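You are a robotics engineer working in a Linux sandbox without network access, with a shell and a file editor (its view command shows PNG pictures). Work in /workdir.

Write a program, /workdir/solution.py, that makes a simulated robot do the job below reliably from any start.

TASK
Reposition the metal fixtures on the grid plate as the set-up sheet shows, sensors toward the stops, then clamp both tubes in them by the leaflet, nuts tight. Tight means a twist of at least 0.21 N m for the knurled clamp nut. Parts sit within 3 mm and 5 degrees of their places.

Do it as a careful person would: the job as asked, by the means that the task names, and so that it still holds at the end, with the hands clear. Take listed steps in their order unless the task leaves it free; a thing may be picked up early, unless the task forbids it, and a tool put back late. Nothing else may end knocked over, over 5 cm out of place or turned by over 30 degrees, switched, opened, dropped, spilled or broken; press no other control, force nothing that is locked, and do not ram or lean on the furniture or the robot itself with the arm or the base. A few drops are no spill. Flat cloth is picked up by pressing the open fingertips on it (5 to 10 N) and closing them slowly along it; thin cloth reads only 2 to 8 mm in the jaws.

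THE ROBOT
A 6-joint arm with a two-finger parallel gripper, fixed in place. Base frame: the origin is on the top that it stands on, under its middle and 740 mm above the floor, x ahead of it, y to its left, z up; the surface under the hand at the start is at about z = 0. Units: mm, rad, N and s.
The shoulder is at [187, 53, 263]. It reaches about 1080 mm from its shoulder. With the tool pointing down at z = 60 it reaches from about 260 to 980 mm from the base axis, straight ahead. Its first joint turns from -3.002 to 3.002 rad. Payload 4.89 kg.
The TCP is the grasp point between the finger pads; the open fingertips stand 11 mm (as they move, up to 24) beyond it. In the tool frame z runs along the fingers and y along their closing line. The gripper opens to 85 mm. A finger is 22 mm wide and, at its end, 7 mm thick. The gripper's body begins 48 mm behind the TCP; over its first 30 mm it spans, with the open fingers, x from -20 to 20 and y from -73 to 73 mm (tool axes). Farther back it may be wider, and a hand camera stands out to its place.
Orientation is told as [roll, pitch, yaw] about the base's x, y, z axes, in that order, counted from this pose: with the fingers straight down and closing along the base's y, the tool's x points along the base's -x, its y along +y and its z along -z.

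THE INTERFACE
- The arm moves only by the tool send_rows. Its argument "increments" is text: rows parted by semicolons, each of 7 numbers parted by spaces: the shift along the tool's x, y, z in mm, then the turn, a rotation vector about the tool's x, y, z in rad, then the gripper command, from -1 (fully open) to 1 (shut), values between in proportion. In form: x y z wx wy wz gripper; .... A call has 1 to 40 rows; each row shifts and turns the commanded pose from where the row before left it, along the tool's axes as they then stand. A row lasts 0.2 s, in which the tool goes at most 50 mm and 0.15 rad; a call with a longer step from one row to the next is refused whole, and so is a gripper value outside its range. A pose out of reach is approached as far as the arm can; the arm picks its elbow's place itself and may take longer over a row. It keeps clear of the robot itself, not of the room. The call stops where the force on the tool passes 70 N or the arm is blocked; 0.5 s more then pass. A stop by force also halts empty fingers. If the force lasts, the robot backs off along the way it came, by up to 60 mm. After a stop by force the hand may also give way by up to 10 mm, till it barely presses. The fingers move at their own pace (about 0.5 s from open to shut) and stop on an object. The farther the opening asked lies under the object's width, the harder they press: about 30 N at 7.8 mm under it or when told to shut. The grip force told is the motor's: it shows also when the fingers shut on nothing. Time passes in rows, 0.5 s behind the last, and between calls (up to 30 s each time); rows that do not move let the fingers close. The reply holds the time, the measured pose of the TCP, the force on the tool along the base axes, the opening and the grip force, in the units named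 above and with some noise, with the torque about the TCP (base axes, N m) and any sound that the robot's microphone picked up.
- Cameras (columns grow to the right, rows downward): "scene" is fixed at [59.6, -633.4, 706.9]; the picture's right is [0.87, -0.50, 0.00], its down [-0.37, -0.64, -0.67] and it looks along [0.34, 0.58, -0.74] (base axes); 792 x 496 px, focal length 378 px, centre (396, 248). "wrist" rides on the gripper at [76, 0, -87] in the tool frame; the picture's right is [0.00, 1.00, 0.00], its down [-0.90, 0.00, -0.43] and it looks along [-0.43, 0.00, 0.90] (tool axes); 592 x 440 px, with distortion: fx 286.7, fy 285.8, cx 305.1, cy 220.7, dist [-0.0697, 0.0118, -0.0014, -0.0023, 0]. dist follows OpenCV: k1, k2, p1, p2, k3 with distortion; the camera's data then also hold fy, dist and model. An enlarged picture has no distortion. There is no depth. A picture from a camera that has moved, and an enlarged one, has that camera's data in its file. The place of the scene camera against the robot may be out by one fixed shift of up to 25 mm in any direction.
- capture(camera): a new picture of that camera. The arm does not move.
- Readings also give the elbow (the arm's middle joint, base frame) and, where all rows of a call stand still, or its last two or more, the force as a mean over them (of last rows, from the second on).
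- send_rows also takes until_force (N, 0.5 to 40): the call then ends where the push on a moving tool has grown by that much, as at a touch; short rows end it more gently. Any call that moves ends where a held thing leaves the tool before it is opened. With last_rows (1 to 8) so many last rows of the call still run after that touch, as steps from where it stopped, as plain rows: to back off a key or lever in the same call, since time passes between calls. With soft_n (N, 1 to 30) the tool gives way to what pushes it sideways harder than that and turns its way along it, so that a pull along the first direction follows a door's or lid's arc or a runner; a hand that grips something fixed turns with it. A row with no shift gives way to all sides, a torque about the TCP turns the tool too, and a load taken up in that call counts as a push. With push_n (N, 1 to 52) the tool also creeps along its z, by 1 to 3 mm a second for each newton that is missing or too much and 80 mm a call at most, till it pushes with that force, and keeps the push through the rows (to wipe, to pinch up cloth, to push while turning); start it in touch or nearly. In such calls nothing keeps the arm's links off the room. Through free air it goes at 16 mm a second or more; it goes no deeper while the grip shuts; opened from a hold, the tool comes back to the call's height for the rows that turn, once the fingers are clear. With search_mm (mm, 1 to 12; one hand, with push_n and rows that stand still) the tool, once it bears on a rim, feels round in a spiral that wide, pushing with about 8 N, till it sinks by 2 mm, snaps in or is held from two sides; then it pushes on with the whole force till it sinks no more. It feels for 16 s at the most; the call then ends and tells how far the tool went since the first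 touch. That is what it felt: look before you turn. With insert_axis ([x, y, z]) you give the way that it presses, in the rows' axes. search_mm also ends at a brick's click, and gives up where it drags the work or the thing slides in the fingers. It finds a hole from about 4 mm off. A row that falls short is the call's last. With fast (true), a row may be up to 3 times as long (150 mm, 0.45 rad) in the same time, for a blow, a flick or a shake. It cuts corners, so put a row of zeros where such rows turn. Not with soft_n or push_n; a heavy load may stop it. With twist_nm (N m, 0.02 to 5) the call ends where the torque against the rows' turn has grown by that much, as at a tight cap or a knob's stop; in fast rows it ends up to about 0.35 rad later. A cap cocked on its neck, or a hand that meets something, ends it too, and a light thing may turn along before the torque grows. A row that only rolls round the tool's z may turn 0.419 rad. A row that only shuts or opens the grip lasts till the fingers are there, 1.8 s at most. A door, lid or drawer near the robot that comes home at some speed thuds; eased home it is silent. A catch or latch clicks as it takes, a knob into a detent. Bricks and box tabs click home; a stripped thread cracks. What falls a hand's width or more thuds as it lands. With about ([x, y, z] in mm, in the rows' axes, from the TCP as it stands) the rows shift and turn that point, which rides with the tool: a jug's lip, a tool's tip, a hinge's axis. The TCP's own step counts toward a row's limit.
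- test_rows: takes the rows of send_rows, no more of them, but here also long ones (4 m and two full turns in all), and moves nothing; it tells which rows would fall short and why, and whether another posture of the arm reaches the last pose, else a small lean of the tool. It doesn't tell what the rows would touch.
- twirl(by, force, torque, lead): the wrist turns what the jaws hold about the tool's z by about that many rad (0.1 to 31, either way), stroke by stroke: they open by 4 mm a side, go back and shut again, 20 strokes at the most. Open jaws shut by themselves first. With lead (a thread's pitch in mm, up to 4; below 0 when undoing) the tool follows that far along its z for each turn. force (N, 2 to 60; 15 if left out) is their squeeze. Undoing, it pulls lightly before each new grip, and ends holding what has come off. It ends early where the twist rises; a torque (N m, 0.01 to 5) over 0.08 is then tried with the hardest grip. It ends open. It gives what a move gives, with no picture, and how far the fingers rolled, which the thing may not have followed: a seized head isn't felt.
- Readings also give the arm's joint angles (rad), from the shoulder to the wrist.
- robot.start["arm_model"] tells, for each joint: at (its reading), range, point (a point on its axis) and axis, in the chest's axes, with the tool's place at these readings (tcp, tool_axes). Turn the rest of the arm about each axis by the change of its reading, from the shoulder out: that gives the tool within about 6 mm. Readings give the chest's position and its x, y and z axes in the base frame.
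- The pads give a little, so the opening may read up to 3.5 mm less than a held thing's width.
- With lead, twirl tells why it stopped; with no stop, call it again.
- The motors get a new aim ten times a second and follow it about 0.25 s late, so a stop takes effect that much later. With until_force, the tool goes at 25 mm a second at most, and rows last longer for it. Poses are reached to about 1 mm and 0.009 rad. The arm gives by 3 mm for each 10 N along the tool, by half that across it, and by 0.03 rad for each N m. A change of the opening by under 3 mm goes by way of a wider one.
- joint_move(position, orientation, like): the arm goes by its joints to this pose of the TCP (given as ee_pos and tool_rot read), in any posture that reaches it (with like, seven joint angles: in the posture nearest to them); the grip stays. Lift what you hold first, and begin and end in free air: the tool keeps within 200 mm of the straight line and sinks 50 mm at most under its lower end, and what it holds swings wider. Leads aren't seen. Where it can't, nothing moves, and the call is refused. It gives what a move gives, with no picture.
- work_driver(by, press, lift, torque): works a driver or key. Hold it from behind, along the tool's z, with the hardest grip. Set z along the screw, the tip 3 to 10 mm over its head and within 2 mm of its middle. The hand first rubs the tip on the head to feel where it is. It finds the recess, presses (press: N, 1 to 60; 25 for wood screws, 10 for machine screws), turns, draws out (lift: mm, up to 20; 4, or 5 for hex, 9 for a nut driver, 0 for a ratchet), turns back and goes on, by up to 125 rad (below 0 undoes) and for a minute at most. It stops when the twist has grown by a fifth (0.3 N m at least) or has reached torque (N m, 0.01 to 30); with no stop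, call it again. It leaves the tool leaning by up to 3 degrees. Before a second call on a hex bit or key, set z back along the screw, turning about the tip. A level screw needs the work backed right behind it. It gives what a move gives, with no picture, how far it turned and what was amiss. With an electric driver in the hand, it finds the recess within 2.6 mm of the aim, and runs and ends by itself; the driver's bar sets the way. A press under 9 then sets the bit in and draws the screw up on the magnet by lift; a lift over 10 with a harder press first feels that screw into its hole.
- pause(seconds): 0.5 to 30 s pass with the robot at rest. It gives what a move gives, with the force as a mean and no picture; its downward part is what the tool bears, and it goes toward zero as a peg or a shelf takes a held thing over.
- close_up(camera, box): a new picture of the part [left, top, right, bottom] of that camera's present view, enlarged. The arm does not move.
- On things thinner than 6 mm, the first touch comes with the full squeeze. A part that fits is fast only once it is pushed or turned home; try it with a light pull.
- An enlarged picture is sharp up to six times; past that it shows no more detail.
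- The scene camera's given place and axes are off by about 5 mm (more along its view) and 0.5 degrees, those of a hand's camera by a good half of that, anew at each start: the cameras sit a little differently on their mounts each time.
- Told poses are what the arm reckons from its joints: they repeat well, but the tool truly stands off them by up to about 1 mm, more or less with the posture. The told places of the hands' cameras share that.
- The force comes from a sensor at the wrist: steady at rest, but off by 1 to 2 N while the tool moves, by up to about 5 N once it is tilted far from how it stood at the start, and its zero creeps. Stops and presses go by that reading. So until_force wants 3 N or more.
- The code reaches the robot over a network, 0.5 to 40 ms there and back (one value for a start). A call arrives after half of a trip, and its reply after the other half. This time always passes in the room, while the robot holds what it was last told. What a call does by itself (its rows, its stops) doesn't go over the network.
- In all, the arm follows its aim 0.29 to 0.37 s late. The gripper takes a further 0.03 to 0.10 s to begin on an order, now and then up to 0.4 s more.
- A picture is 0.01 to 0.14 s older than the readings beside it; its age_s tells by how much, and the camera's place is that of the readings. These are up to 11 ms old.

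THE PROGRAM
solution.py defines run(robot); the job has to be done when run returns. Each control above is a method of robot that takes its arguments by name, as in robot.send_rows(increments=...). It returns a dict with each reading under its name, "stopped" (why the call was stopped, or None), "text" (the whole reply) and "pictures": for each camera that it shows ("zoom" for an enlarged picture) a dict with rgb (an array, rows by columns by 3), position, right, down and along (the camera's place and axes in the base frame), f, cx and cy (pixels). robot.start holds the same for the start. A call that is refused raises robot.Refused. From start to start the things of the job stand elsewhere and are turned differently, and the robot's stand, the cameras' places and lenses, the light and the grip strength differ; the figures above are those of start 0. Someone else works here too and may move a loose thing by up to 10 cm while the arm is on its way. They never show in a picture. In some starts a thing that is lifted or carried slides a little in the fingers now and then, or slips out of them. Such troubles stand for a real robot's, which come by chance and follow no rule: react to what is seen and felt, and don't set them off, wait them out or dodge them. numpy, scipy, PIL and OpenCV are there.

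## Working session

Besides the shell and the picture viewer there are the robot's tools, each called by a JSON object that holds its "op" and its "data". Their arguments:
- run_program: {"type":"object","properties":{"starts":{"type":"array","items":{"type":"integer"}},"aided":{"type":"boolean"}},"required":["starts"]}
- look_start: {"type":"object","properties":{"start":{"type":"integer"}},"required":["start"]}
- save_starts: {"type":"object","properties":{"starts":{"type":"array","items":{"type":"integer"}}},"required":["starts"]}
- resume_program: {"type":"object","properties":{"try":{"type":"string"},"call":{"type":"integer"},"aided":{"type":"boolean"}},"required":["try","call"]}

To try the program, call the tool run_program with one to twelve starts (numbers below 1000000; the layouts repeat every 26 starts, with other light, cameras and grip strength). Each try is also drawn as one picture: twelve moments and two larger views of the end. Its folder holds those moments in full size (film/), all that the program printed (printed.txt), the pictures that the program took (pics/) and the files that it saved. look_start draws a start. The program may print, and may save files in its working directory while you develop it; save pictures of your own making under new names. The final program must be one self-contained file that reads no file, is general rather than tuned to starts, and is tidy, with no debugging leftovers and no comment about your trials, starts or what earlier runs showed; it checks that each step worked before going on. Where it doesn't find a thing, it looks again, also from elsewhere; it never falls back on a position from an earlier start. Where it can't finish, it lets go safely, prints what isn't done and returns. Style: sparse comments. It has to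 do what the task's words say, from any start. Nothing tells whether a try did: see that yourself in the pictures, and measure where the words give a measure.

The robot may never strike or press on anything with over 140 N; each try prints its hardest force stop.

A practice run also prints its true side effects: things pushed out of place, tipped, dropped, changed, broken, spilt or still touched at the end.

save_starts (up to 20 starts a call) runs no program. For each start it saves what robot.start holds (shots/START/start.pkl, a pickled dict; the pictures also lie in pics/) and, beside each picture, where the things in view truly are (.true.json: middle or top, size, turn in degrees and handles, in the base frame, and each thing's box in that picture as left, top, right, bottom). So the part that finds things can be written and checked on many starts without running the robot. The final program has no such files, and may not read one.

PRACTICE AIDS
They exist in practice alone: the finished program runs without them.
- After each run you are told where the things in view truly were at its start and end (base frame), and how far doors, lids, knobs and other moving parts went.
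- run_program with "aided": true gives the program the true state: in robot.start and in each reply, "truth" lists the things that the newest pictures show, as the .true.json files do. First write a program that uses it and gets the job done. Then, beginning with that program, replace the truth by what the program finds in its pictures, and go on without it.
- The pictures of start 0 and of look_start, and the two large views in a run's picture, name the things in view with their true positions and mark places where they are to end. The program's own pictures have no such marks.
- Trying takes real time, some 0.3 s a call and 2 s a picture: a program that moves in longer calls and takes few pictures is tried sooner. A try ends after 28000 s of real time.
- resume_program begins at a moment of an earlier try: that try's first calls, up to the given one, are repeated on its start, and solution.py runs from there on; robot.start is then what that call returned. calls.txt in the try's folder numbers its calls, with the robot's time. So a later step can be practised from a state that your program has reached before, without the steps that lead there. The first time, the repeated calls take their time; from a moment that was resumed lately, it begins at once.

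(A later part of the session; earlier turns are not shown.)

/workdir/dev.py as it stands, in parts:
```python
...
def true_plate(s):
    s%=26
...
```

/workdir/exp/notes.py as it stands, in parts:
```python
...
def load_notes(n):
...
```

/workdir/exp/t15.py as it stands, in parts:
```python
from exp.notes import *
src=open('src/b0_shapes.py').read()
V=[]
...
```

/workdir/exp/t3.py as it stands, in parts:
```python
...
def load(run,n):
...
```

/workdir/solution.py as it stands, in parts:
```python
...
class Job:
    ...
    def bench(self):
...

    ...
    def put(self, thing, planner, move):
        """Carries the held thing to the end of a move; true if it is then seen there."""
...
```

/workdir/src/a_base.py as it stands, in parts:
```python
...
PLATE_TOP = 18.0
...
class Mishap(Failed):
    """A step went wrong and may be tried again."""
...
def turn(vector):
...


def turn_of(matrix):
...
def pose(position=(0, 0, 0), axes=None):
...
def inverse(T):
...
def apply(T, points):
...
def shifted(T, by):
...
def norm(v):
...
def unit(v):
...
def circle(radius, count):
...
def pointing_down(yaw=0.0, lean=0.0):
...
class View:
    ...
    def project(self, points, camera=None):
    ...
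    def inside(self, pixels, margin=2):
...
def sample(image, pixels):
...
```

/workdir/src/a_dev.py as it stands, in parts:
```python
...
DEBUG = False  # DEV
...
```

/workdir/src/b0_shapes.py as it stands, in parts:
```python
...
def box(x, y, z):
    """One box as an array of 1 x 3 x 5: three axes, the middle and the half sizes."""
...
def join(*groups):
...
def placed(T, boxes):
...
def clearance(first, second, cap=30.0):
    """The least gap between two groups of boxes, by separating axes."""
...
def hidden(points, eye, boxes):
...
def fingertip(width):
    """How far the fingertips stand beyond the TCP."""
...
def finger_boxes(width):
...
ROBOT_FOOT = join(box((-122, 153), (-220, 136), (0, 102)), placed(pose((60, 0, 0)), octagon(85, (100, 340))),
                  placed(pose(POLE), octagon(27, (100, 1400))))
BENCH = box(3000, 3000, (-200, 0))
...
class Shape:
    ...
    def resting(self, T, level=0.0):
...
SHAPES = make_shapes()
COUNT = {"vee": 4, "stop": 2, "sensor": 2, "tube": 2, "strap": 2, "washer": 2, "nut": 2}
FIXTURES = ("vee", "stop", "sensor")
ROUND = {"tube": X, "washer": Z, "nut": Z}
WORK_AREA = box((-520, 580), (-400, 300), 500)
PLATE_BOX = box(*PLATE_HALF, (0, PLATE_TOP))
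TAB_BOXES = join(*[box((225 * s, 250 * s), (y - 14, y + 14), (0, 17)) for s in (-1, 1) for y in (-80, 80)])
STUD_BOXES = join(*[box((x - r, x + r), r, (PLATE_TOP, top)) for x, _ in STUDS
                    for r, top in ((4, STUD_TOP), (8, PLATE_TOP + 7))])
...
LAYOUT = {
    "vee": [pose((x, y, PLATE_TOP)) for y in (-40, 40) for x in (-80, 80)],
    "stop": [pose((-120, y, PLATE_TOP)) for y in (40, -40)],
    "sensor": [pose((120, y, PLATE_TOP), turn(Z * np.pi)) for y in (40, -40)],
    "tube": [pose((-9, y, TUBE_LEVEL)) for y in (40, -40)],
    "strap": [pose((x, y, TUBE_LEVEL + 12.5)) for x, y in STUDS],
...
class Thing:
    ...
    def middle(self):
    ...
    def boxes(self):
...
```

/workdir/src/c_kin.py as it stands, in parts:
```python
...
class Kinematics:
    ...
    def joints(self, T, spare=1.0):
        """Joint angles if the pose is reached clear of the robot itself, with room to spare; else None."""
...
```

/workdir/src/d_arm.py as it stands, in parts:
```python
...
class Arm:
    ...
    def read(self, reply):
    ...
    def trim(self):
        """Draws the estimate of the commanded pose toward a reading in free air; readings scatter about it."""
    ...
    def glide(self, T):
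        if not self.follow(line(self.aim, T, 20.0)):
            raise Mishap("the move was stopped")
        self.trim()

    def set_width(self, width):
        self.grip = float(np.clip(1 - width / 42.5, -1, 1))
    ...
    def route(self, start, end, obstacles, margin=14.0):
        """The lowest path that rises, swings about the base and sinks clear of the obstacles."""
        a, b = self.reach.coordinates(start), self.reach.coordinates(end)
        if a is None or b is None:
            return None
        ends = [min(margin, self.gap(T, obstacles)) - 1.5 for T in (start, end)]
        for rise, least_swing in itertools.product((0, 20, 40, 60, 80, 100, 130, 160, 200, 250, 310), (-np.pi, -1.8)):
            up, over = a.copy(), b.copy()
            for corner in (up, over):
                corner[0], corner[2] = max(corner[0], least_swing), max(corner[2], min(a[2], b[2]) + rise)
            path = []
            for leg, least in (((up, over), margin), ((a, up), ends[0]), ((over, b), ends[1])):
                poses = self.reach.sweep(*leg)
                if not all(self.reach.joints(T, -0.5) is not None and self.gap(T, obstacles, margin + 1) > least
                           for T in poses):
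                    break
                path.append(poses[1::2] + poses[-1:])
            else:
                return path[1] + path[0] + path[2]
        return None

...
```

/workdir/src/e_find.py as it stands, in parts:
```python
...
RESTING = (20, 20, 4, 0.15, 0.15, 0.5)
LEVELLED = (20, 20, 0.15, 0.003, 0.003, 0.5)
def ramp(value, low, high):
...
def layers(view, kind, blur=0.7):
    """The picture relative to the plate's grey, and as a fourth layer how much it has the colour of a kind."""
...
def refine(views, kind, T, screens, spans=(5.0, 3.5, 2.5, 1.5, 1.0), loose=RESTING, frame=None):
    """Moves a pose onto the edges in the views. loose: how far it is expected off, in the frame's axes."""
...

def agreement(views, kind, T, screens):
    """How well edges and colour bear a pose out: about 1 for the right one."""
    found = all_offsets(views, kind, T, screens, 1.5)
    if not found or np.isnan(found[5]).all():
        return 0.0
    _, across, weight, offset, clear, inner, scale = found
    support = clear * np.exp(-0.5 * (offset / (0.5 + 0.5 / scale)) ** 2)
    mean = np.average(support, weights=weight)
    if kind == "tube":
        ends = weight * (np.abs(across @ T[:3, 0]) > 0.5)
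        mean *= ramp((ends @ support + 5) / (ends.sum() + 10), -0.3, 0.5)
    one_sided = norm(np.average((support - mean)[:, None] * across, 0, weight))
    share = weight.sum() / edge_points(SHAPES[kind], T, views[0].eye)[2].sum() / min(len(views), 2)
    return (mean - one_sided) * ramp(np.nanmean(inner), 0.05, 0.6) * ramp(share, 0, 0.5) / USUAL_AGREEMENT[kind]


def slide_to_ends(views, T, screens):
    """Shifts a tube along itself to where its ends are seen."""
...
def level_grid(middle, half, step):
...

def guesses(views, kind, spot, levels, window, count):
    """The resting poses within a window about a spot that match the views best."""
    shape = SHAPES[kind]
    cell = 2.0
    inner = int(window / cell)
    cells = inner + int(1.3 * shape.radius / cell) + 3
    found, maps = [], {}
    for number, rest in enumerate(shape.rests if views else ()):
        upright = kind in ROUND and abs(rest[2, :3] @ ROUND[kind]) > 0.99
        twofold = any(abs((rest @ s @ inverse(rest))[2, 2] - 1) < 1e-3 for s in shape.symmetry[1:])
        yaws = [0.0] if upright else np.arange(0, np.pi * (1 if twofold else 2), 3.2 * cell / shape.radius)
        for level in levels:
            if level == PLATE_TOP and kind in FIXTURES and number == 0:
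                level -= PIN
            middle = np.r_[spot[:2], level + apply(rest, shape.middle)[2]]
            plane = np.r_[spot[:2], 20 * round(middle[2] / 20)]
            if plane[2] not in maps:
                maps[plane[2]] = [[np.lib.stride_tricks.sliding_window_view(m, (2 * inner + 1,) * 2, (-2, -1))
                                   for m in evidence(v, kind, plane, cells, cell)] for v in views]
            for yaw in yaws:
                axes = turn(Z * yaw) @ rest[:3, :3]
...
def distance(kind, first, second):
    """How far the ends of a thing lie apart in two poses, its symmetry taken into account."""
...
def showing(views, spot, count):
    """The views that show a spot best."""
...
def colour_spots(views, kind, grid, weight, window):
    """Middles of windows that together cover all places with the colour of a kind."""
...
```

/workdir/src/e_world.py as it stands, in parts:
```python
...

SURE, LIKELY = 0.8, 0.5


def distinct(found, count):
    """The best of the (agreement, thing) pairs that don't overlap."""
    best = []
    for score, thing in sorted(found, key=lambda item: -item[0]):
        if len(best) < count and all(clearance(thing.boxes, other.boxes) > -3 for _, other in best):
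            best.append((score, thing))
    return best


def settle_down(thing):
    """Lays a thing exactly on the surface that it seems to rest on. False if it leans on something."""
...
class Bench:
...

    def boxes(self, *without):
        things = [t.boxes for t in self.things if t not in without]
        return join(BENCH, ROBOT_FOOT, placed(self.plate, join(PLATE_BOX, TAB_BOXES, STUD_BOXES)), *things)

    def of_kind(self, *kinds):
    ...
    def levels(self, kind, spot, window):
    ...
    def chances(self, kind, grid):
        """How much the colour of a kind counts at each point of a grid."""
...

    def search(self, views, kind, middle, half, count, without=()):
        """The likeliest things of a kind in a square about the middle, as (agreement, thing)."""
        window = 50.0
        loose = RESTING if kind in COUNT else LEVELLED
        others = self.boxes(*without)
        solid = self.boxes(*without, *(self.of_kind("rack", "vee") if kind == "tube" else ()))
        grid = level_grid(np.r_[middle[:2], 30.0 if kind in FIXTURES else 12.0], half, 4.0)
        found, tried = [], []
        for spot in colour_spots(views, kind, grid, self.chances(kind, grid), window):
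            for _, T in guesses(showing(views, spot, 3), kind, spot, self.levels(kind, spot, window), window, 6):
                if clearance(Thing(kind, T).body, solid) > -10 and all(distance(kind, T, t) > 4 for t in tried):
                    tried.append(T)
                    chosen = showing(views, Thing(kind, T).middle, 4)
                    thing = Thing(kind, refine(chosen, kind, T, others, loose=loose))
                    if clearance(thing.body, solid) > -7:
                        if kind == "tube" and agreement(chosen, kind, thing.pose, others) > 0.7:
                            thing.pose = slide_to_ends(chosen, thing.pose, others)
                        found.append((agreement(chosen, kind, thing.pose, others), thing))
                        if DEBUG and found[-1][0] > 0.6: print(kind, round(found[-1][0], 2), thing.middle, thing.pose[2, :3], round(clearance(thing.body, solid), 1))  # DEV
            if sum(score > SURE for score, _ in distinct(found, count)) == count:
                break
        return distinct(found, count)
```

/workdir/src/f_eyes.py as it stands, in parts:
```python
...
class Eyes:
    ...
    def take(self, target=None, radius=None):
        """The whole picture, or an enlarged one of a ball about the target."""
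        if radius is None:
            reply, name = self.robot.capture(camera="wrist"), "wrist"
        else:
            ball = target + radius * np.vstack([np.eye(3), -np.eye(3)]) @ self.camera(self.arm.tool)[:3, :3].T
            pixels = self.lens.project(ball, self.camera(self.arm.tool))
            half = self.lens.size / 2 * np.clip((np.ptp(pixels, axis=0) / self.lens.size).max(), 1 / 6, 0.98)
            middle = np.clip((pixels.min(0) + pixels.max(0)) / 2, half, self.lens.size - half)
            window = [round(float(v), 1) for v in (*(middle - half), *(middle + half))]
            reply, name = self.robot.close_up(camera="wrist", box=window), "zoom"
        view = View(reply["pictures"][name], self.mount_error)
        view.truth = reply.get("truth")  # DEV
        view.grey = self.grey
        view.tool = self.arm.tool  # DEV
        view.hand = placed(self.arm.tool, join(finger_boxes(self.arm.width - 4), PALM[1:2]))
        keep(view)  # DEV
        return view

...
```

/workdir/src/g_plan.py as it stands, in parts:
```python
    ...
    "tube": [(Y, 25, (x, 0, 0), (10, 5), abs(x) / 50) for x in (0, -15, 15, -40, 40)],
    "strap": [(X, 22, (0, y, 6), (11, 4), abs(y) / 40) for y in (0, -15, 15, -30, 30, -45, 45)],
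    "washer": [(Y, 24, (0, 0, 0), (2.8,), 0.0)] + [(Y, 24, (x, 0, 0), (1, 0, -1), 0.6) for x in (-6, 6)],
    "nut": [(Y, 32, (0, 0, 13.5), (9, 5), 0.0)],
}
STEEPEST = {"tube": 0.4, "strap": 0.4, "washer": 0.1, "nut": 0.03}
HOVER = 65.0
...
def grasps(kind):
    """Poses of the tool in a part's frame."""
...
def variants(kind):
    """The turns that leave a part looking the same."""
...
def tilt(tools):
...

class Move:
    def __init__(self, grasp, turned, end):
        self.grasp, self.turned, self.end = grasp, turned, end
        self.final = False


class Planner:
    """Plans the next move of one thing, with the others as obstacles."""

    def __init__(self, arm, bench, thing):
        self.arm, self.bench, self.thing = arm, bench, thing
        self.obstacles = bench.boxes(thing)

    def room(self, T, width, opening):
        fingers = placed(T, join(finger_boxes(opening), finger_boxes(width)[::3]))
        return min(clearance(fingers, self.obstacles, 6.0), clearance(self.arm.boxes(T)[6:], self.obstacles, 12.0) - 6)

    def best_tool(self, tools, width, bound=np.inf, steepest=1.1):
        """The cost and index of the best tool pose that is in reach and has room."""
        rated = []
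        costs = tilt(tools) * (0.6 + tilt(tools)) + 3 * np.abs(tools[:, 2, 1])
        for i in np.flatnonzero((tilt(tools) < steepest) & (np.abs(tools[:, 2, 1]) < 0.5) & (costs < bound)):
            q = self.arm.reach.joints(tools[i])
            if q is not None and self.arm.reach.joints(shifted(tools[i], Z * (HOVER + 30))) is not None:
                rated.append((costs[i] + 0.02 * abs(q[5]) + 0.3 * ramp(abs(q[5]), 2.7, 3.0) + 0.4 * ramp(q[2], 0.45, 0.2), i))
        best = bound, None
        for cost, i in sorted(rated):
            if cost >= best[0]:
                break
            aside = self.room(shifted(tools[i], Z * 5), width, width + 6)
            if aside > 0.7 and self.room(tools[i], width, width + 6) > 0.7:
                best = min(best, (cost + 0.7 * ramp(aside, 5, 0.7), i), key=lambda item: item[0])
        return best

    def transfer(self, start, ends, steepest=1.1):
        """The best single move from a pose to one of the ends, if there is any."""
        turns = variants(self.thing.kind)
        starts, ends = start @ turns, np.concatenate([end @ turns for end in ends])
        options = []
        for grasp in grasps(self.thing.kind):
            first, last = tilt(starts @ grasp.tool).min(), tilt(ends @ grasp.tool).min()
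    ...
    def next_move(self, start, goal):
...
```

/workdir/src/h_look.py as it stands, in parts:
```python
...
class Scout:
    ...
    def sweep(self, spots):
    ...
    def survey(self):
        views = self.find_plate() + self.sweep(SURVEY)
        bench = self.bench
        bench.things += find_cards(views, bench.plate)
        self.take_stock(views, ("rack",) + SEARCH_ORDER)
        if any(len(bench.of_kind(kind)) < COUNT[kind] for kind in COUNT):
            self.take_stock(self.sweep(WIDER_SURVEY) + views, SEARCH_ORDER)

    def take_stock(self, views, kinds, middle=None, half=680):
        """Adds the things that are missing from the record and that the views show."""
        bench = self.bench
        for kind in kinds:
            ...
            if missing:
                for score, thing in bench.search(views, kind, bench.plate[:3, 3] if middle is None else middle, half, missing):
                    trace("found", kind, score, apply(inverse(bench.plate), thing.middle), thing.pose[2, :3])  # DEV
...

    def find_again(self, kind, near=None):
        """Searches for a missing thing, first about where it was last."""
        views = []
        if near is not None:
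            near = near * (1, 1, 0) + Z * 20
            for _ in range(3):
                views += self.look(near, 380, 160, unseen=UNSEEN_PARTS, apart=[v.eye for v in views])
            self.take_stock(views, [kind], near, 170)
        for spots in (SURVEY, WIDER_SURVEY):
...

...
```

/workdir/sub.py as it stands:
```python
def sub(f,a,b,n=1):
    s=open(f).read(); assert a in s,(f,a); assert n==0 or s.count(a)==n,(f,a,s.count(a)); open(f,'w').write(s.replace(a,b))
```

```bash
cd /workdir && cat exp/t12.py; grep -v -E "rows|VIEW|holes" runs/012_start12/log.txt | sed -n '/===== stop/,$p' | head -8 | cut -c1-200;  ./py exp/notes.py 12_12 f25 f26 12_17 f61 f62 f40 f45 f46 f52; grep -v -E "rows|VIEW|holes" runs/012_start17/log.txt | sed -n '/===== sensor/,$p' | head -52 | cut -c1-170
```

```text
from dev import *
import sys,time
G=lib(); globals().update(G)
from exp.t8 import S
class R: pass
for s in [int(a) for a in sys.argv[1:]] or S:
    r=R(); r.start=pickle.load(open(f'shots/{s}/start.pkl','rb')); arm=Arm(r)
    P,L=pickle.load(open(f'tmp/bench{s}.pkl','rb')); B=Bench(P); B.things=[Thing(*l) for l in L]; o=[]; done=[]; t00=time.time()
    for t in B.things:
        if t.kind in COUNT and not settle_down(t): o.append('leans:'+t.kind)
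    for k in LAYOUT:
        for g in LAYOUT[k]:
            g=P@g; t=min([x for x in B.of_kind(k) if x not in done],key=lambda x:norm(x.middle-g[:3,3])); done.append(t)
            for n in range(4):
                t0=time.time(); p=Planner(arm,B,t); m=p.next_move(g)
                if m is None: o.append(f'{k}:NONE@{apply(inverse(P),t.middle).round()} {time.time()-t0:.0f}s'); t.pose=g; break
                a=t.pose@m.turned@m.grasp.tool; b=m.end@m.grasp.tool; w=m.grasp.width; rm=p.room(shifted(a,Z*5),w,w+6)
                if tilt(a)>.05 or not m.final or m.grasp.cost>.3 or rm<3: o.append(f'{k}:w{w} c{m.grasp.cost:.1f} {np.degrees(tilt(a)):.0f}>{np.degrees(tilt(b)):.0f} r{rm:.0f}'+('' if m.final else ' via')+f' {time.time()-t0:.0f}s')
                t.pose=m.end
                if m.final: break
    print(s,'%.0fs'%(time.time()-t00),' | '.join(o),flush=True)
  186 ===== stop [-120.   40.   18.] from [-158.92  172.07   10.  ] t 161.6
  194 measure stop [25, 26] 0.95 [ 0.26 -0.14  1.11] [-1.26 -2.46  1.09]
  224 MISHAP there is no room to grip it
  240 found stop 0.97 [-158.75  172.29   10.26] [-1.   -0.01 -0.01]
  240 ===== stop [-120.   40.   18.] from [-158.75  172.29   10.  ] t 204.7
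  250 measure stop [30, 31] 0.97 [-0.1   0.34  0.87] [-1.49 -2.43  1.36]
  281 MISHAP there is no room to grip it
  297 found stop 0.97 [-158.78  172.17   10.25] [-1.   -0.   -0.01]
  222 ===== sensor [120.  40.  18.] from [287.09   7.16  44.  ] t 213.7
  222 plan w 28 cost 0.15 tilts 0.0 0.0 True True
  224 measure sensor [31] 1.31 [-0.17  0.53 -0.04] [ 0.09 -0.06 -0.19]
  227 MISHAP the grip missed
  238 found sensor 1.11 [308.43 -64.15  16.67] [ 0.98 -0.18  0.07]
  238 ===== sensor [120.  40.  18.] from [308.43 -64.15  16.67] t 236.3
  239 plan w 28 cost 0.27 tilts 35.02 52.5 False False
  243 measure sensor [35] 1.23 [-0.11 -1.03 -0.22] [0.5  0.63 0.02]
  245 measure sensor [35, 36] 1.18 [-0.25  1.2   0.89] [ 0.47 -0.26  0.02]
  246 plan w 28 cost 0.22 tilts 34.01 52.5 False False
  248 measure sensor [37] 1.35 [-0.02 -0.17 -0.15] [ 0.01  0.09 -0.01]
  251 gripped 28.1 [0.08 0.09 0.01] [-0.03  0.26 -0.13]
  257 in hand 38 [0.76] [-0.87 -0.92  0.15] [ 0.02 -1.   -0.11] plate [0. 0. 0.]
  260 short [-0.44 -0.56 10.47] [ 0.2  1.4 -6.2]
  268 searched [-1.44 -1.36  2.57] [ 3.3  1.4 -6.8]
  271 measure sensor [39] 1.0 [-0.13 -0.15 -0.03] [-0.12  0.1  -0.04]
  271 placed True 0.33
  271 ===== sensor [120.  40.  18.] from [ 180.01 -100.2    48.97] t 280.8
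  271 plan w 28 cost 0.15 tilts 0.16 0.0 True True
  274 measure sensor [40] 1.25 [-0.57 -0.06 -0.09] [-0.   -0.    0.09]
  278 gripped 28.1 [ 0.43 -0.04  0.1 ] [-0.19  0.13  0.03]
  282 in hand 41 [1.24] [1.82 0.55 0.04] [-0.11 -0.61 -0.06] plate [-0.18 -0.13  0.35]
  284 short [ 0.56 -0.17 -1.35] [ 1.  -0.5  1.8]
  286 measure sensor [42] 1.18 [ 0.21 -0.15 -0.09] [-0.1  -0.13 -0.69]
  286 placed True 0.86
  286 ===== sensor [120. -40.  18.] from [-271.58   44.16   25.69] t 308.4
  287 plan w 28 cost 0.15 tilts 5.66 4.3 False False
  289 measure sensor [43] 1.25 [-0.27  0.94 -2.02] [ 6.74  0.41 -1.03]
  291 measure sensor [43, 44] 1.15 [-0.4   0.43  0.75] [ 0.26 -0.14 -0.22]
  291 plan w 28 cost 0.22 tilts 11.51 4.3 False False
  293 measure sensor [45] 1.2 [ 0.18 -0.39 -0.06] [0.04 0.05 0.2 ]
  295 gripped 28.1 [0.36 0.57 0.28] [0.   0.02 0.11]
  301 in hand 46 [1.01] [ 0.18  0.65 -0.04] [-0.01 -0.07  0.02] plate [0. 0. 0.]
  302 short [ 0.27 -0.8   9.68] [ 0.7 -0.2  1. ]
  304 in hand 47 [0.96] [ 0.38 -0.08 -0.32] [0.   1.03 0.07] plate [0. 0. 0.]
  306 short [ 0.49 -0.53  9.09] [ 0.6 -0.3  0.8]
  307 in hand 48 [0.94] [ 0.46  0.09 -0.13] [ 0.02  0.75 -0.01] plate [0. 0. 0.]
  308 short [ 0.23 -0.55  8.69] [ 0.6 -0.4  1.7]
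  309 MISHAP it doesn't go in
  323 found sensor 1.17 [   8.81 -226.93   23.24] [-0.89 -0.01  0.45]
  323 ===== sensor [120. -40.  18.] from [   8.81 -226.93   22.98] t 360.0
  323 plan w 28 cost 0.15 tilts 33.6 30.0 True True
  326 measure sensor [52] 1.32 [ 0.14 -0.14 -0.16] [0.08 0.04 0.14]
  329 gripped 28.1 [-0.44 -0.53  0.78] [-0.15  0.    0.25]
  334 in hand 53 [0.57 0.35 0.39 0.34 0.38 0.38 0.34] [ 0.44  0.35 -0.02] [-0.01  0.23 -0.07] plate [-0.28 -0.07  0.5 ]
  336 short [-0.34  0.23 -1.09] [ 2.3 -2.4  0.6]
  339 measure sensor [54] 0.91 [-0.01  0.03 -0.05] [-0.09 -0.12 -0.43]
  339 placed True 0.42
  339 ===== tube [-9.  40.  55.7] from [-321.68   25.97   30.5 ] t 384.9
  339 plan w 25 cost 0.06 tilts 7.5 7.5 True True
  342 measure tube [55] 1.65 [-0.69  0.07  0.07] [ 0.08 -0.08 -0.06]
  345 gripped 24.9 [-0.35 -0.88 -0.93] [ 0.08 -0.17  0.24]
```

View /workdir/tmp/a.png

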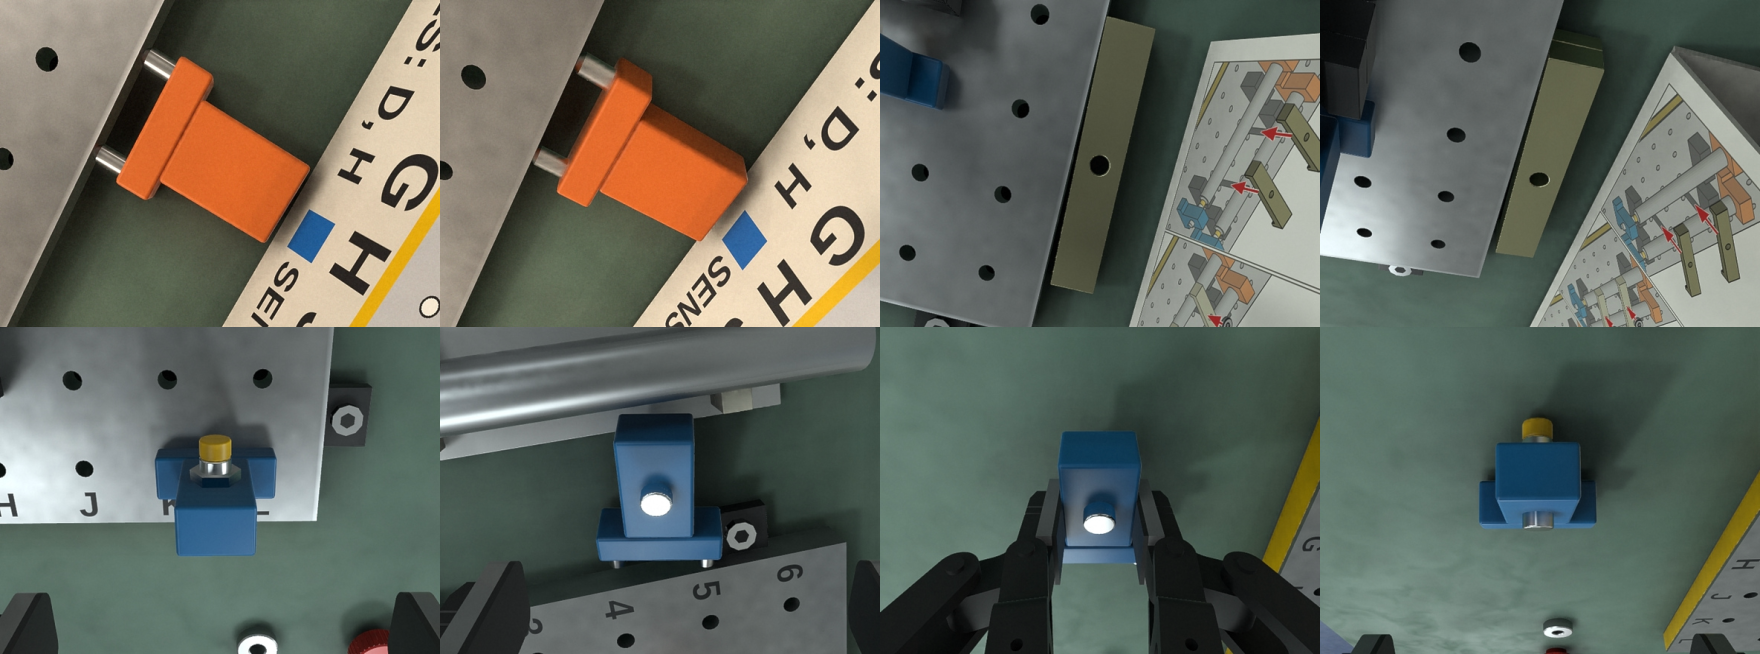

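```bash
cd /workdir
cat > exp/t20.py <<'EOF'
from exp.notes import *
import time
class R: pass
def scene(n,view=None):
    s=int(n.split('_')[1]); r=R(); r.start=pickle.load(open(f'shots/{s%26}/start.pkl','rb')); arm=Arm(r)
    N=load_notes(n); _,kind,T0,T1,o=N[-1] if view is None else [x for x in N if view in x[0]][-1]
    B=Bench(true_plate(s)); t=Thing(kind,T1); t.steady=settle_down(t)
    class O: boxes=o[len(B.boxes()):]; kind='other'
    B.things=[O(),t]; return arm,B,t
if __name__=='__main__':
    arm,B,t=scene('12_17'); p=Planner(arm,B,t); goal=B.plate@LAYOUT['strap'][1]
    print(apply(inverse(B.plate),t.middle),t.steady)
    top=np.r_[t.middle[:2],20+fingertip(0)]
    tools=np.array([pose(top,pointing_down(y*np.pi/6,l)) for y in range(12) for l in (0,.25,-.25)])
    print(p.best_tool(tools+pose(Z*3)-pose(),0))
    for sh in ((0,0),(0,12),(0,18),(0,24),(24,0),(48,0),(70,0),(34,10)):
        s=B.plate[:3,:2]@sh; t0=time.time(); m=p.next_move(shifted(t.pose,s),goal); print(sh,clearance(placed(pose(s),t.boxes),p.obstacles[1:]),m and (m.final,m.grasp.cost),time.time()-t0)
    print(placed(inverse(B.plate),B.things[0].boxes)[:4,:,3:])
EOF
./py exp/t20.py
```

```text
[135.8  142.26  11.13] False
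(np.float64(0.002727274250770439), np.int64(33))
(0, 0) 3.669083739195088 None 2.2366015911102295
(0, 12) 14.06088394750391 None 2.427405595779419
(0, 18) 8.070546203865163 None 2.0973591804504395
(0, 24) 2.0802084602263875 None 1.935218095779419
(24, 0) 3.669083739195088 None 2.0633997917175293
(48, 0) 3.6690837391951163 None 1.7526533603668213
(70, 0) 3.6690837391951163 None 2.5150086879730225
(34, 10) 13.669083739195088 None 2.9189186096191406
[[[ 282.96  214.  ]
  [ 260.09    2.5 ]
  [ 130.04  151.5 ]]

 [[ 281.69  200.  ]
  [ 322.09   40.  ]
  [  84.99   85.  ]]

 [[-259.57  214.  ]
  [ 252.32    2.5 ]
  [ 130.12  151.5 ]]

 [[-255.42  200.  ]
  [ 314.2    40.  ]
  [  85.08   85.  ]]]
```

View /workdir/runs/012_start17/pics/000_scene.png

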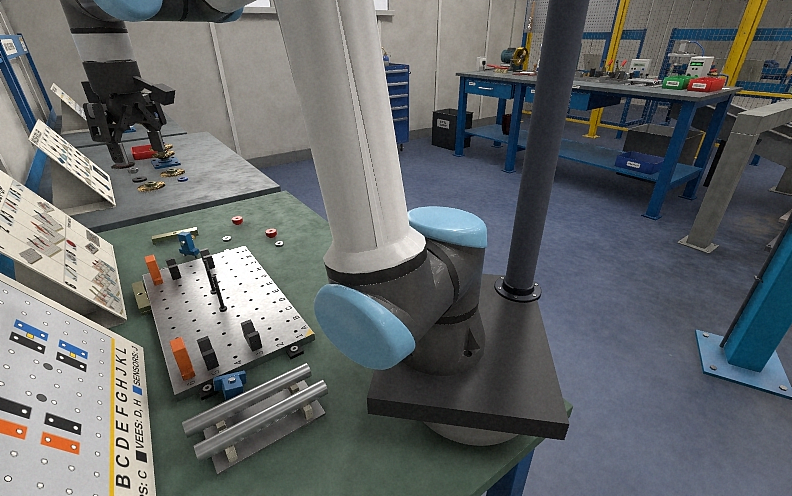

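```bash
cd /workdir && cat > tmp/e.py <<'EOF'
from sub import sub
import re
# A: camera place from the tool's reading
sub('src/f_eyes.py', """        view = View(reply["pictures"][name], self.mount_error)
""", """        self.arm.read(reply)
        # The camera's told place has an offset of its own, so it is reckoned from the tool's.
        view = View(dict(reply["pictures"][name], position=apply(self.arm.tool, self.mount[:3, 3])), self.mount_error)
""")
# E: a start pose near the pole
sub('src/d_arm.py', """        ends = [min(margin, self.gap(T, obstacles)) - 1.5 for T in (start, end)]
""", """        ends = [min(margin, self.gap(T, obstacles)) - 1.5 for T in (start, end)]
        spare = next((s for s in (-0.5, -1, -2, -4, -8) if self.reach.joints(start, s + 0.2) is not None), -16)
""")
sub('src/d_arm.py', """            for leg, least in (((up, over), margin), ((a, up), ends[0]), ((over, b), ends[1])):
                poses = self.reach.sweep(*leg)
                if not all(self.reach.joints(T, -0.5) is not None and""", """            for leg, least, slack in (((up, over), margin, -0.5), ((a, up), ends[0], spare), ((over, b), ends[1], -0.5)):
                poses = self.reach.sweep(*leg)
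                if not all(self.reach.joints(T, slack) is not None and""")
sub('src/d_arm.py', """            raise Mishap("the move was stopped")
        self.trim()

    def set_width""", """            raise Mishap(self.reply["stopped"] or "a move fell short")
        self.trim()

    def set_width""")
sub('src/d_arm.py', """raise Mishap("the move was stopped")""", """raise Mishap(self.reply["stopped"] or "a move fell short")""")

# sensor cap
sub('src/e_find.py', """        mean *= ramp((ends @ support + 5) / (ends.sum() + 10), -0.3, 0.5)
""", """        mean *= ramp((ends @ support + 5) / (ends.sum() + 10), -0.3, 0.5)
    if kind == "sensor":
        mean *= 0.5 + 0.5 * yellow_cap(views, T, screens)
""")
sub('src/e_find.py', """def agreement(views""", """def yellow_cap(views, T, screens):
    \"\"\"Whether a sensor's cap shows where a pose has it; the post alone looks the same from front and back.\"\"\"
    cap = apply(T, [(23, y, 37.7) for y in (-3, 0, 3)])
    solid = join(screens, placed(T, SHAPES["sensor"].boxes[:2]))
    seen = [ramp(np.log(red / blue), 0.3, 0.7).max() for v in views
            if v.inside(v.project(cap)).all() and not hidden(cap, v.eye, join(solid, v.hand)).any()
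            for red, _, blue, _ in [sample(layers(v, "sensor"), v.project(cap)).T]]
    return np.mean(seen) if seen else 0.8


def agreement(views""")

# leaning poses
sub('src/e_find.py', """def guesses(views, kind, spot, levels, window, count):
    \"\"\"The resting poses within a window about a spot that match the views best.\"\"\"""", """def guesses(views, kind, spot, rests, levels, window, count):
    \"\"\"The resting poses within a window about a spot that match the views best.\"\"\"""")
sub('src/e_find.py', """    for number, rest in enumerate(shape.rests if views else ()):""", """    for rest in rests if views else ():""")
sub('src/e_find.py', """kind in FIXTURES and number == 0:""", """kind in FIXTURES and rest[2, 2] > 0.9:""")
s=open('src/e_world.py').read()
s=s[:s.index("    def search(self")]+'''    def candidate(self, views, kind, T):
        """A guessed pose fitted to the views, as (agreement, thing)."""
        others = self.boxes()
        solid = self.boxes(*(self.of_kind("rack", "vee") if kind == "tube" else ()), studs=kind not in THREADED)
        thing = Thing(kind, T)
        views = showing(views, thing.middle, 4)
        twins = join(*[t.boxes for t in self.of_kind(kind)])
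        if clearance(thing.body, solid) < -10 or all(
                hidden(thing.middle + 150 * unit(thing.middle - v.eye)[None], v.eye, twins)[0] for v in views):
            return 0.0, thing
        thing.pose = refine(views, kind, T, others, loose=RESTING if kind in COUNT else LEVELLED)
        if clearance(thing.body, solid) < -7:
            return 0.0, thing
        if kind == "tube" and agreement(views, kind, thing.pose, others) > 0.7:
            thing.pose = slide_to_ends(views, thing.pose, others)
        return agreement(views, kind, thing.pose, others), thing

    def search(self, views, kind, middle, half, count, hints=()):
        """The likeliest things of a kind in a square about the middle, as (agreement, thing)."""
        window = 50.0
        grid = level_grid(np.r_[middle[:2], 30.0 if kind in FIXTURES else 12.0], half, 4.0)
        spots = list(colour_spots(views, kind, grid, self.chances(kind, grid), window))
        found, tried = [self.candidate(views, kind, T) for T in hints], []

        def sure():
            return [thing for score, thing in distinct(found, count) if score > SURE]

        def try_out(spot, rests, levels, number):
            for _, T in guesses(showing(views, spot, 3), kind, spot, rests, levels, window, number):
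                if all(distance(kind, T, other) > 4 for other in tried):
                    tried.append(T)
                    found.append(self.candidate(views, kind, T))
                    if DEBUG and found[-1][0] > 0.6: print(kind, len(rests), round(found[-1][0], 2), found[-1][1].middle, found[-1][1].pose[2, :3])  # DEV

        for spot in spots:
            if len(sure()) < count:
                try_out(spot, SHAPES[kind].rests, self.levels(kind, spot, window), 6)
        unexplained = [s for s in spots if all(norm(s - t.middle) > t.shape.radius for t in sure() + self.of_kind(kind))]
        for spot in unexplained[:3]:
            if len(sure()) < count and kind in COUNT:
                try_out(spot, leaning(kind), [0.0, PLATE_TOP], 10)
                try_out(spot, SHAPES[kind].rests, PERCHES, 6)
        return distinct(found, count)


'''
s=s.replace('''    def boxes(self, *without):
        things = [t.boxes for t in self.things if t not in without]
        return join(BENCH, ROBOT_FOOT, placed(self.plate, join(PLATE_BOX, TAB_BOXES, STUD_BOXES)), *things)
''','''    def boxes(self, *without, studs=True):
        fixed = join(PLATE_BOX, TAB_BOXES, STUD_BOXES if studs else join())
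        return join(BENCH, ROBOT_FOOT, placed(self.plate, fixed), *[t.boxes for t in self.things if t not in without])
''')
s=s.replace('''SURE, LIKELY = 0.8, 0.5
''','''SURE, LIKELY = 0.8, 0.5
PERCHES = [30.0, 43.0, 54.0, 68.0, 80.0]


@functools.lru_cache(None)
def leaning(kind):
    """Poses of a thing that leans on something."""
    shape = SHAPES[kind]
    step = min(12 / shape.radius, 0.4)
    return [shape.resting(pose(axes=turn(axis * k * step)) @ rest) for rest in shape.rests
            for axis in ((Y,) if kind == "tube" else (X, -X, Y, -Y)) for k in (1, 2, 3, 4) if k * step < 0.85]
''')
open('src/e_world.py','w').write(s)
sub('src/b0_shapes.py', """FIXTURES = ("vee", "stop", "sensor")
""", """FIXTURES = ("vee", "stop", "sensor")
THREADED = ("strap", "washer", "nut")
""")
sub('src/h_look.py', "def take_stock(self, views, kinds, middle=None, half=680):", "def take_stock(self, views, kinds, middle=None, half=680, hints=()):")
sub('src/h_look.py', """                for score, thing in bench.search(views, kind, bench.plate[:3, 3] if middle is None else middle, half, missing):""",
"""                for score, thing in bench.search(views, kind, middle, half, missing, hints):""")
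sub('src/h_look.py', """        bench = self.bench
        for kind in kinds:""", """        bench = self.bench
        middle = bench.plate[:3, 3] if middle is None else middle
        for kind in kinds:""")
sub('src/h_look.py', """    def find_again(self, kind, near=None):
        \"\"\"Searches for a missing thing, first about where it was last.\"\"\"
        views = []
        if near is not None:
            near = near * (1, 1, 0) + Z * 20
""", """    def find_again(self, kind, lost=None):
        \"\"\"Searches for a missing thing, first about where it was last.\"\"\"
        views = []
        if lost:
            near = lost.middle * (1, 1, 0) + Z * 20
""")
sub('src/h_look.py', "self.take_stock(views, [kind], near, 170)", "self.take_stock(views, [kind], near, 170, [lost.pose])")

# planner
s=open('src/g_plan.py').read()
s=s.replace('(0, y, 6), (11, 4), abs(y)', '(0, y, 6), (11, 4, 0), abs(y)')
s=s[:s.index("class Move:")]+'''class Move:
    """pick: the tool's pose in the part's frame as the fingers close; end: where the part is put."""

    def __init__(self, grasp, pick, end):
        self.grasp, self.pick, self.end = grasp, pick, end
        self.final = False


class Planner:
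    """Plans the next move of one thing, with the others as obstacles."""

    def __init__(self, arm, bench, thing):
        self.arm, self.bench, self.thing = arm, bench, thing
        self.obstacles = bench.boxes(thing)

    def room(self, T, width, opening):
        fingers = clearance(placed(T, join(finger_boxes(opening), finger_boxes(width)[::3])), self.obstacles, 6.0)
        return fingers if fingers < 0 else min(fingers, clearance(self.arm.boxes(T)[6:], self.obstacles, 11.0) - 5)

    def best_tool(self, tools, width, bound=np.inf, steepest=1.1):
        """The cost and index of the best tool pose that is in reach and has room."""
        rated = []
        costs = tilt(tools) * (0.6 + tilt(tools)) + 3 * np.abs(tools[:, 2, 1])
        for i in np.flatnonzero((tilt(tools) < steepest) & (np.abs(tools[:, 2, 1]) < 0.5) & (costs < bound)):
            q = self.arm.reach.joints(tools[i])
            if q is not None and self.arm.reach.joints(shifted(tools[i], Z * (HOVER + 30))) is not None:
                strain = 0.02 * abs(q[5]) + 0.3 * ramp(abs(q[5]), 2.7, 3.0) + 0.4 * ramp(q[2], 0.45, 0.2)
                rated.append((costs[i] + strain, i))
        best = bound, None
        for cost, i in sorted(rated):
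            if cost >= best[0]:
                break
            aside = self.room(shifted(tools[i], Z * 5), width, width + 6)
            if aside > 0.7 and self.room(tools[i], width, width + 6) > 0.7:
                best = min(best, (cost + 0.7 * ramp(aside, 5, 0.7), i), key=lambda item: item[0])
        return best

    def transfer(self, start, ends, skews=(0.0,), steepest=1.1):
        """The best single move from a pose to one of the ends. In a skewed grip the part tips to meet the pads."""
        turns = variants(self.thing.kind)
        ends = np.concatenate([end @ turns for end in ends])
        pads = pose(Z * 18)
        skews = np.array([pads @ pose(axes=turn(X * skew)) @ inverse(pads) for skew in skews])
        options = []
        for grasp in grasps(self.thing.kind):
            picks = (turns[:, None] @ grasp.tool @ skews).reshape(-1, 4, 4)
            first, last = tilt(start @ picks).min(), tilt(ends @ grasp.tool).min()
            if first < 1.1 and last < steepest:
                options.append((grasp.cost + last * (0.6 + last), first * (0.6 + first), grasp, picks))
        bound, move = np.inf, None
        for later, sooner, grasp, picks in sorted(options, key=lambda item: item[0] + item[1]):
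            if later + sooner >= bound - 0.1:
                break
            pick_cost, i = self.best_tool(start @ picks, grasp.width, bound - later)
            if i is not None:
                put_cost, j = self.best_tool(ends @ grasp.tool, grasp.width, bound - grasp.cost - pick_cost, steepest)
                if j is not None:
                    bound, move = grasp.cost + pick_cost + put_cost, Move(grasp, picks[i], ends[j])
        return move

    def free_spots(self):
        """Points on the bench with room about them and in easy reach, the best first."""
        def rating(spot):
            away = (spot - self.arm.reach.root)[:2]
            free = clearance(placed(pose(spot), box(1, 1, (1, 2))), self.obstacles[1:], self.thing.shape.radius + 60)
            return free - 0.25 * max(abs(norm(away) - 600) - 80, 0) - 100 * max(-1.2 - np.arctan2(away[1], away[0]), 0)
        spots = [(x, y, 0) for x in range(-180, 451, 45) for y in range(-290, 31, 40)]
        return sorted(apply(self.bench.plate, spots), key=rating, reverse=True)

    def stopovers(self, rest):
        """Free places to set the thing down for a new grip; an upright fixture goes into spare holes."""
        plate, shape = self.bench.plate, self.thing.shape
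        if rest is shape.rests[0] and self.thing.kind in FIXTURES:
            others = join(placed(plate, STUD_BOXES), *[t.boxes for t in self.bench.things if t is not self.thing])
            places = [plate @ pose((x, -100, PLATE_TOP), turn(Z * np.pi / 2)) for x in (-180, -20, 20, 180)]
            places += [plate @ pose((x, y, PLATE_TOP)) for x in (-200, 200) for y in (-80, 0)]
            places.sort(key=lambda T: -round(clearance(placed(T, shape.boxes), others, 90.0)))
            return [T @ pose(axes=turn(Z * yaw)) for T in places[:4] for yaw in (0, np.pi)]
        rest = shifted(rest, -apply(rest, shape.middle) * (1, 1, 0))
        first, *spots = self.free_spots()
        places = [pose(spot, turn(Z * yaw * np.pi / 4)) @ rest for yaw in range(8)
                  for spot in (first, next(s for s in spots if norm(s - first) > 130))]
        return [T for T in places if clearance(placed(T, shape.boxes), self.obstacles[1:]) > 20] or places[::2]

    def next_move(self, start, goal):
        """A move to the goal or, failing that, to a stopover from which it is easier."""
        kind, rests = self.thing.kind, self.thing.shape.rests
        upright = self.stopovers(rests[0])
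        ups = (start @ variants(kind))[:, 2, :3]
        for skews in ((0.0,), (-0.12, 0.12, -0.24, 0.24)):
            if not self.transfer(start, [shifted(start, np.r_[(upright[0] - start)[:2, 3], 150])], skews):
                continue
            move = self.transfer(start, [goal], skews, STEEPEST.get(kind, 1.1))
            if move:
                move.final = True
                return move
            move = self.transfer(start, upright, skews)
            for rest in sorted(rests[1:], key=lambda T: -(ups @ T[2, :3]).max()):
                if move is None:
                    useful = [T for T in self.stopovers(rest) if self.transfer(T, upright)]
                    move = self.transfer(start, useful, skews) if useful else None
            if move:
                return move
        return None

    def dragging(self, goal):
        """For a hemmed-in thing: a pose of the shut fingers on its top, and a shift that frees it."""
        thing, beside = self.thing, self.obstacles[1:]
        top = np.r_[thing.middle[:2], apply(thing.pose, thing.shape.corners)[:, 2].max() + fingertip(0) + 3]
        tools = [pose(top, pointing_down(yaw * np.pi / 6, lean)) for yaw in range(12) for lean in (0, 0.25, -0.25)]
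        _, index = self.best_tool(np.array(tools), 0)

        def gap(shift):
            return clearance(placed(pose(shift + Z * 6), thing.body), beside)

        shifts = [s for r in (12, 24, 48, 80) for s in circle(r, 16) @ self.bench.plate[:3, :3].T
                  if index is not None and all(gap(s * k / 8) > min(gap(0 * Z), 1) - 2 for k in range(1, 9))]
        for shift in sorted(shifts, key=lambda s: 0.1 * norm(s) - gap(s)):
            if self.next_move(shifted(thing.pose, shift), goal):
                return tools[index], shift
        raise Mishap("there is no room to grip it")


'''
open('src/g_plan.py','w').write(s)
EOF
./py tmp/e.py && cat > exp/t21.py <<'EOF'
from exp.t20 import *
for n,k,i in (('12_17','strap',0),('12_12','stop',0),('12_3','nut',1),('12_19','stop',0)):
    arm,B,t=scene(n); p=Planner(arm,B,t); goal=B.plate@LAYOUT[k][i]; t0=time.time()
    print(n,apply(inverse(B.plate),t.middle),(inverse(B.plate)@t.pose)[:3,2],apply(inverse(B.plate),p.free_spots()[0]))
    m=p.next_move(t.pose,goal)
    if m: print(' move',m.final,m.grasp.width,np.degrees([tilt(t.pose@m.pick),tilt(m.end@m.grasp.tool)]),apply(inverse(B.plate),m.end[:3,3]),time.time()-t0)
    else:
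        try: print(' drag',p.dragging(goal)[1]@B.plate[:3,:3],time.time()-t0)
        except Mishap as e: print(e,time.time()-t0)
EOF
./py exp/t21.py
```

```text
12_17 [135.8  142.26  11.13] [0.   0.06 1.  ] [  45. -290.    0.]
 drag [ 0. 12.  0.] 6.934178352355957
12_12 [-158.23  172.42   10.  ] [-0.  1.  0.] [ 135. -290.    0.]
 move False 34 [0. 0.] [ 405. -139.   10.] 1.7694666385650635
12_3 [102.62   1.02  34.  ] [-0.72 -0.69  0.  ] [  90. -290.    0.]
there is no room to grip it 7.127768516540527
12_19 [-144.12  -50.21   28.  ] [ 0.1 -1.  -0. ] [ 270. -290.    0.]
 move False 34 [0. 0.] [ 301. -290.   10.] 1.3998949527740479
```

```bash
cd /workdir && cat > tmp/e.py <<'EOF'
from sub import sub
f='src/g_plan.py'
sub(f,"""    "nut": [(Y, 32, (0, 0, 13.5), (9, 5), 0.0)],""","""    "nut": [(Y, 32, (0, 0, 13.5), (9, 5), 0.0), (Y, 32, (0, 0, 9), (3,), 0.4)],""")
sub(f,"for y in range(-290, 31, 40)]","for y in range(-250, 31, 40)]")
sub(f,"""    def transfer(self, start, ends, skews=(0.0,), steepest=1.1):
        \"\"\"The best single move from a pose to one of the ends. In a skewed grip the part tips to meet the pads.\"\"\"
        turns = variants(self.thing.kind)
        ends = np.concatenate([end @ turns for end in ends])
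        pads = pose(Z * 18)
        skews = np.array([pads @ pose(axes=turn(X * skew)) @ inverse(pads) for skew in skews])
        options = []
        for grasp in grasps(self.thing.kind):
            picks = (turns[:, None] @ grasp.tool @ skews).reshape(-1, 4, 4)
""","""    def picks(self, skews):
        \"\"\"Each grasp with the poses of the tool that lead to it. In a skewed grip the part tips to meet the pads.\"\"\"
        pads = pose(Z * 18)
        skews = np.array([pads @ pose(axes=turn(X * skew)) @ inverse(pads) for skew in skews])
        turns = variants(self.thing.kind)[:, None]
        return [(grasp, (turns @ grasp.tool @ skews).reshape(-1, 4, 4)) for grasp in grasps(self.thing.kind)]

    def transfer(self, start, ends, skews=(0.0,), steepest=1.1):
        \"\"\"The best single move from a pose to one of the ends, if there is any.\"\"\"
        ends = np.concatenate([end @ variants(self.thing.kind) for end in ends])
        options = []
        for grasp, picks in self.picks(skews):
""")
sub(f,"""            if not self.transfer(start, [shifted(start, np.r_[(upright[0] - start)[:2, 3], 150])], skews):
""","""            if all(self.best_tool(start @ picks, grasp.width)[1] is None for grasp, picks in self.picks(skews)):
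""")
s=open(f).read()
s=s[:s.index("    def dragging(self")]+'''    def dragging(self, goal):
        """For a hemmed-in thing: a pose of the shut fingers over its top, and a shift that frees it or may."""
        thing, beside = self.thing, self.obstacles[1:]
        top = np.r_[thing.middle[:2], apply(thing.pose, thing.shape.corners)[:, 2].max() + fingertip(0) + 3]
        tools = np.array([pose(top, pointing_down(yaw, lean)) for lean in (0, 0.25, -0.25)
                          for yaw in turn_of(self.bench.plate)[2] + np.arange(12) * np.pi / 6])

        def gap(shift):
            return clearance(placed(pose(shift + Z * 6), thing.body), beside)

        ways = []
        for shift in np.vstack([circle(r, 16) for r in (12, 24, 48, 80)]) @ self.bench.plate[:3, :3].T:
            free = [T for T in tools if all(self.room(shifted(T, shift * k / 3), 0, 0) > 1 for k in (3, 2, 1))]
            index = self.best_tool(np.array(free), 0)[1] if free else None
            if index is not None:
                squeeze = min(gap(0 * Z), 1) - 2 - min(gap(shift * k / 8) for k in range(1, 9))
                ways.append((0.1 * norm(shift) - gap(shift) + 30 * (squeeze > 0) + 3 * max(squeeze, 0), free[index], shift))
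        if not ways:
            raise Mishap("there is no room to grip it")
        ways.sort(key=lambda way: way[0])
        return next((way for way in ways[:20] if self.next_move(shifted(thing.pose, way[2]), goal)), ways[0])[1:]


'''
open(f,'w').write(s)
EOF
./py tmp/e.py && ./py exp/t21.py; cat > exp/t22.py <<'EOF'
from exp.t20 import *
rng=np.random.default_rng(1)
for n in ('12_17','12_14'):
  arm,B,t=scene(n)
  for k in LAYOUT:
    o=[]
    for ri,rest in enumerate(SHAPES[k].rests):
        t=Thing(k,B.plate@pose((rng.uniform(-50,100),-190,0),turn(Z*rng.uniform(0,6.3)))@rest); B.things=[t]
        for kk in LAYOUT:
            if kk==k: break
            B.things+=[Thing(kk,B.plate@g) for g in LAYOUT[kk]]
        goal=B.plate@LAYOUT[k][0]; c=''; t0=time.time()
        for i in range(6):
            m=Planner(arm,B,t).next_move(t.pose,goal)
            if m is None: c+=' NONE'; break
            c+=' %d>%d'%(np.degrees(tilt(t.pose@m.pick)),np.degrees(tilt(m.end@m.grasp.tool))); t.pose=m.end
            if m.final: break
        else: c+=' LOOP'
        o.append(f'{ri}:{c} {time.time()-t0:.0f}s')
    print(n,k,' | '.join(o),flush=True)
EOF
./py exp/t22.py
```

```text
12_17 [135.8  142.26  11.13] [0.   0.06 1.  ] [  45. -250.    0.]
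 drag [ 0. 12.  0.] 11.250478506088257
12_12 [-158.23  172.42   10.  ] [-0.  1.  0.] [ 405. -170.    0.]
 move False 34 [0. 0.] [ 104. -250.   10.] 1.736764669418335
12_3 [102.62   1.02  34.  ] [-0.72 -0.69  0.  ] [  90. -250.    0.]
 drag [48.  0.  0.] 103.25563597679138
12_19 [-144.12  -50.21   28.  ] [ 0.1 -1.  -0. ] [ 270. -250.    0.]
 move False 34 [0. 0.] [ 301. -250.   10.] 1.5275046825408936
12_17 vee 0: 0>0 0s | 1: 52>37 0s | 2: 45>45 0s | 3: 45>45 45>45 1s
12_17 stop 0: 0>0 0s | 1: 30>59 0s | 2: 2>2 47>52 1s | 3: 52>27 40>59 1s
12_17 sensor 0: 0>0 0s | 1: 18>45 0s | 2: 41>37 0s | 3: NONE 0s | 4: NONE 0s | 5: 52>48 41>37 1s
12_17 tube 0: 7>7 0s
12_17 strap 0: 0>0 0s | 1: NONE 0s | 2: NONE 2s
Still running in the background as job /tmp/bash_jobs.1000/b858b7dcdfb5 (pid 3554).
```

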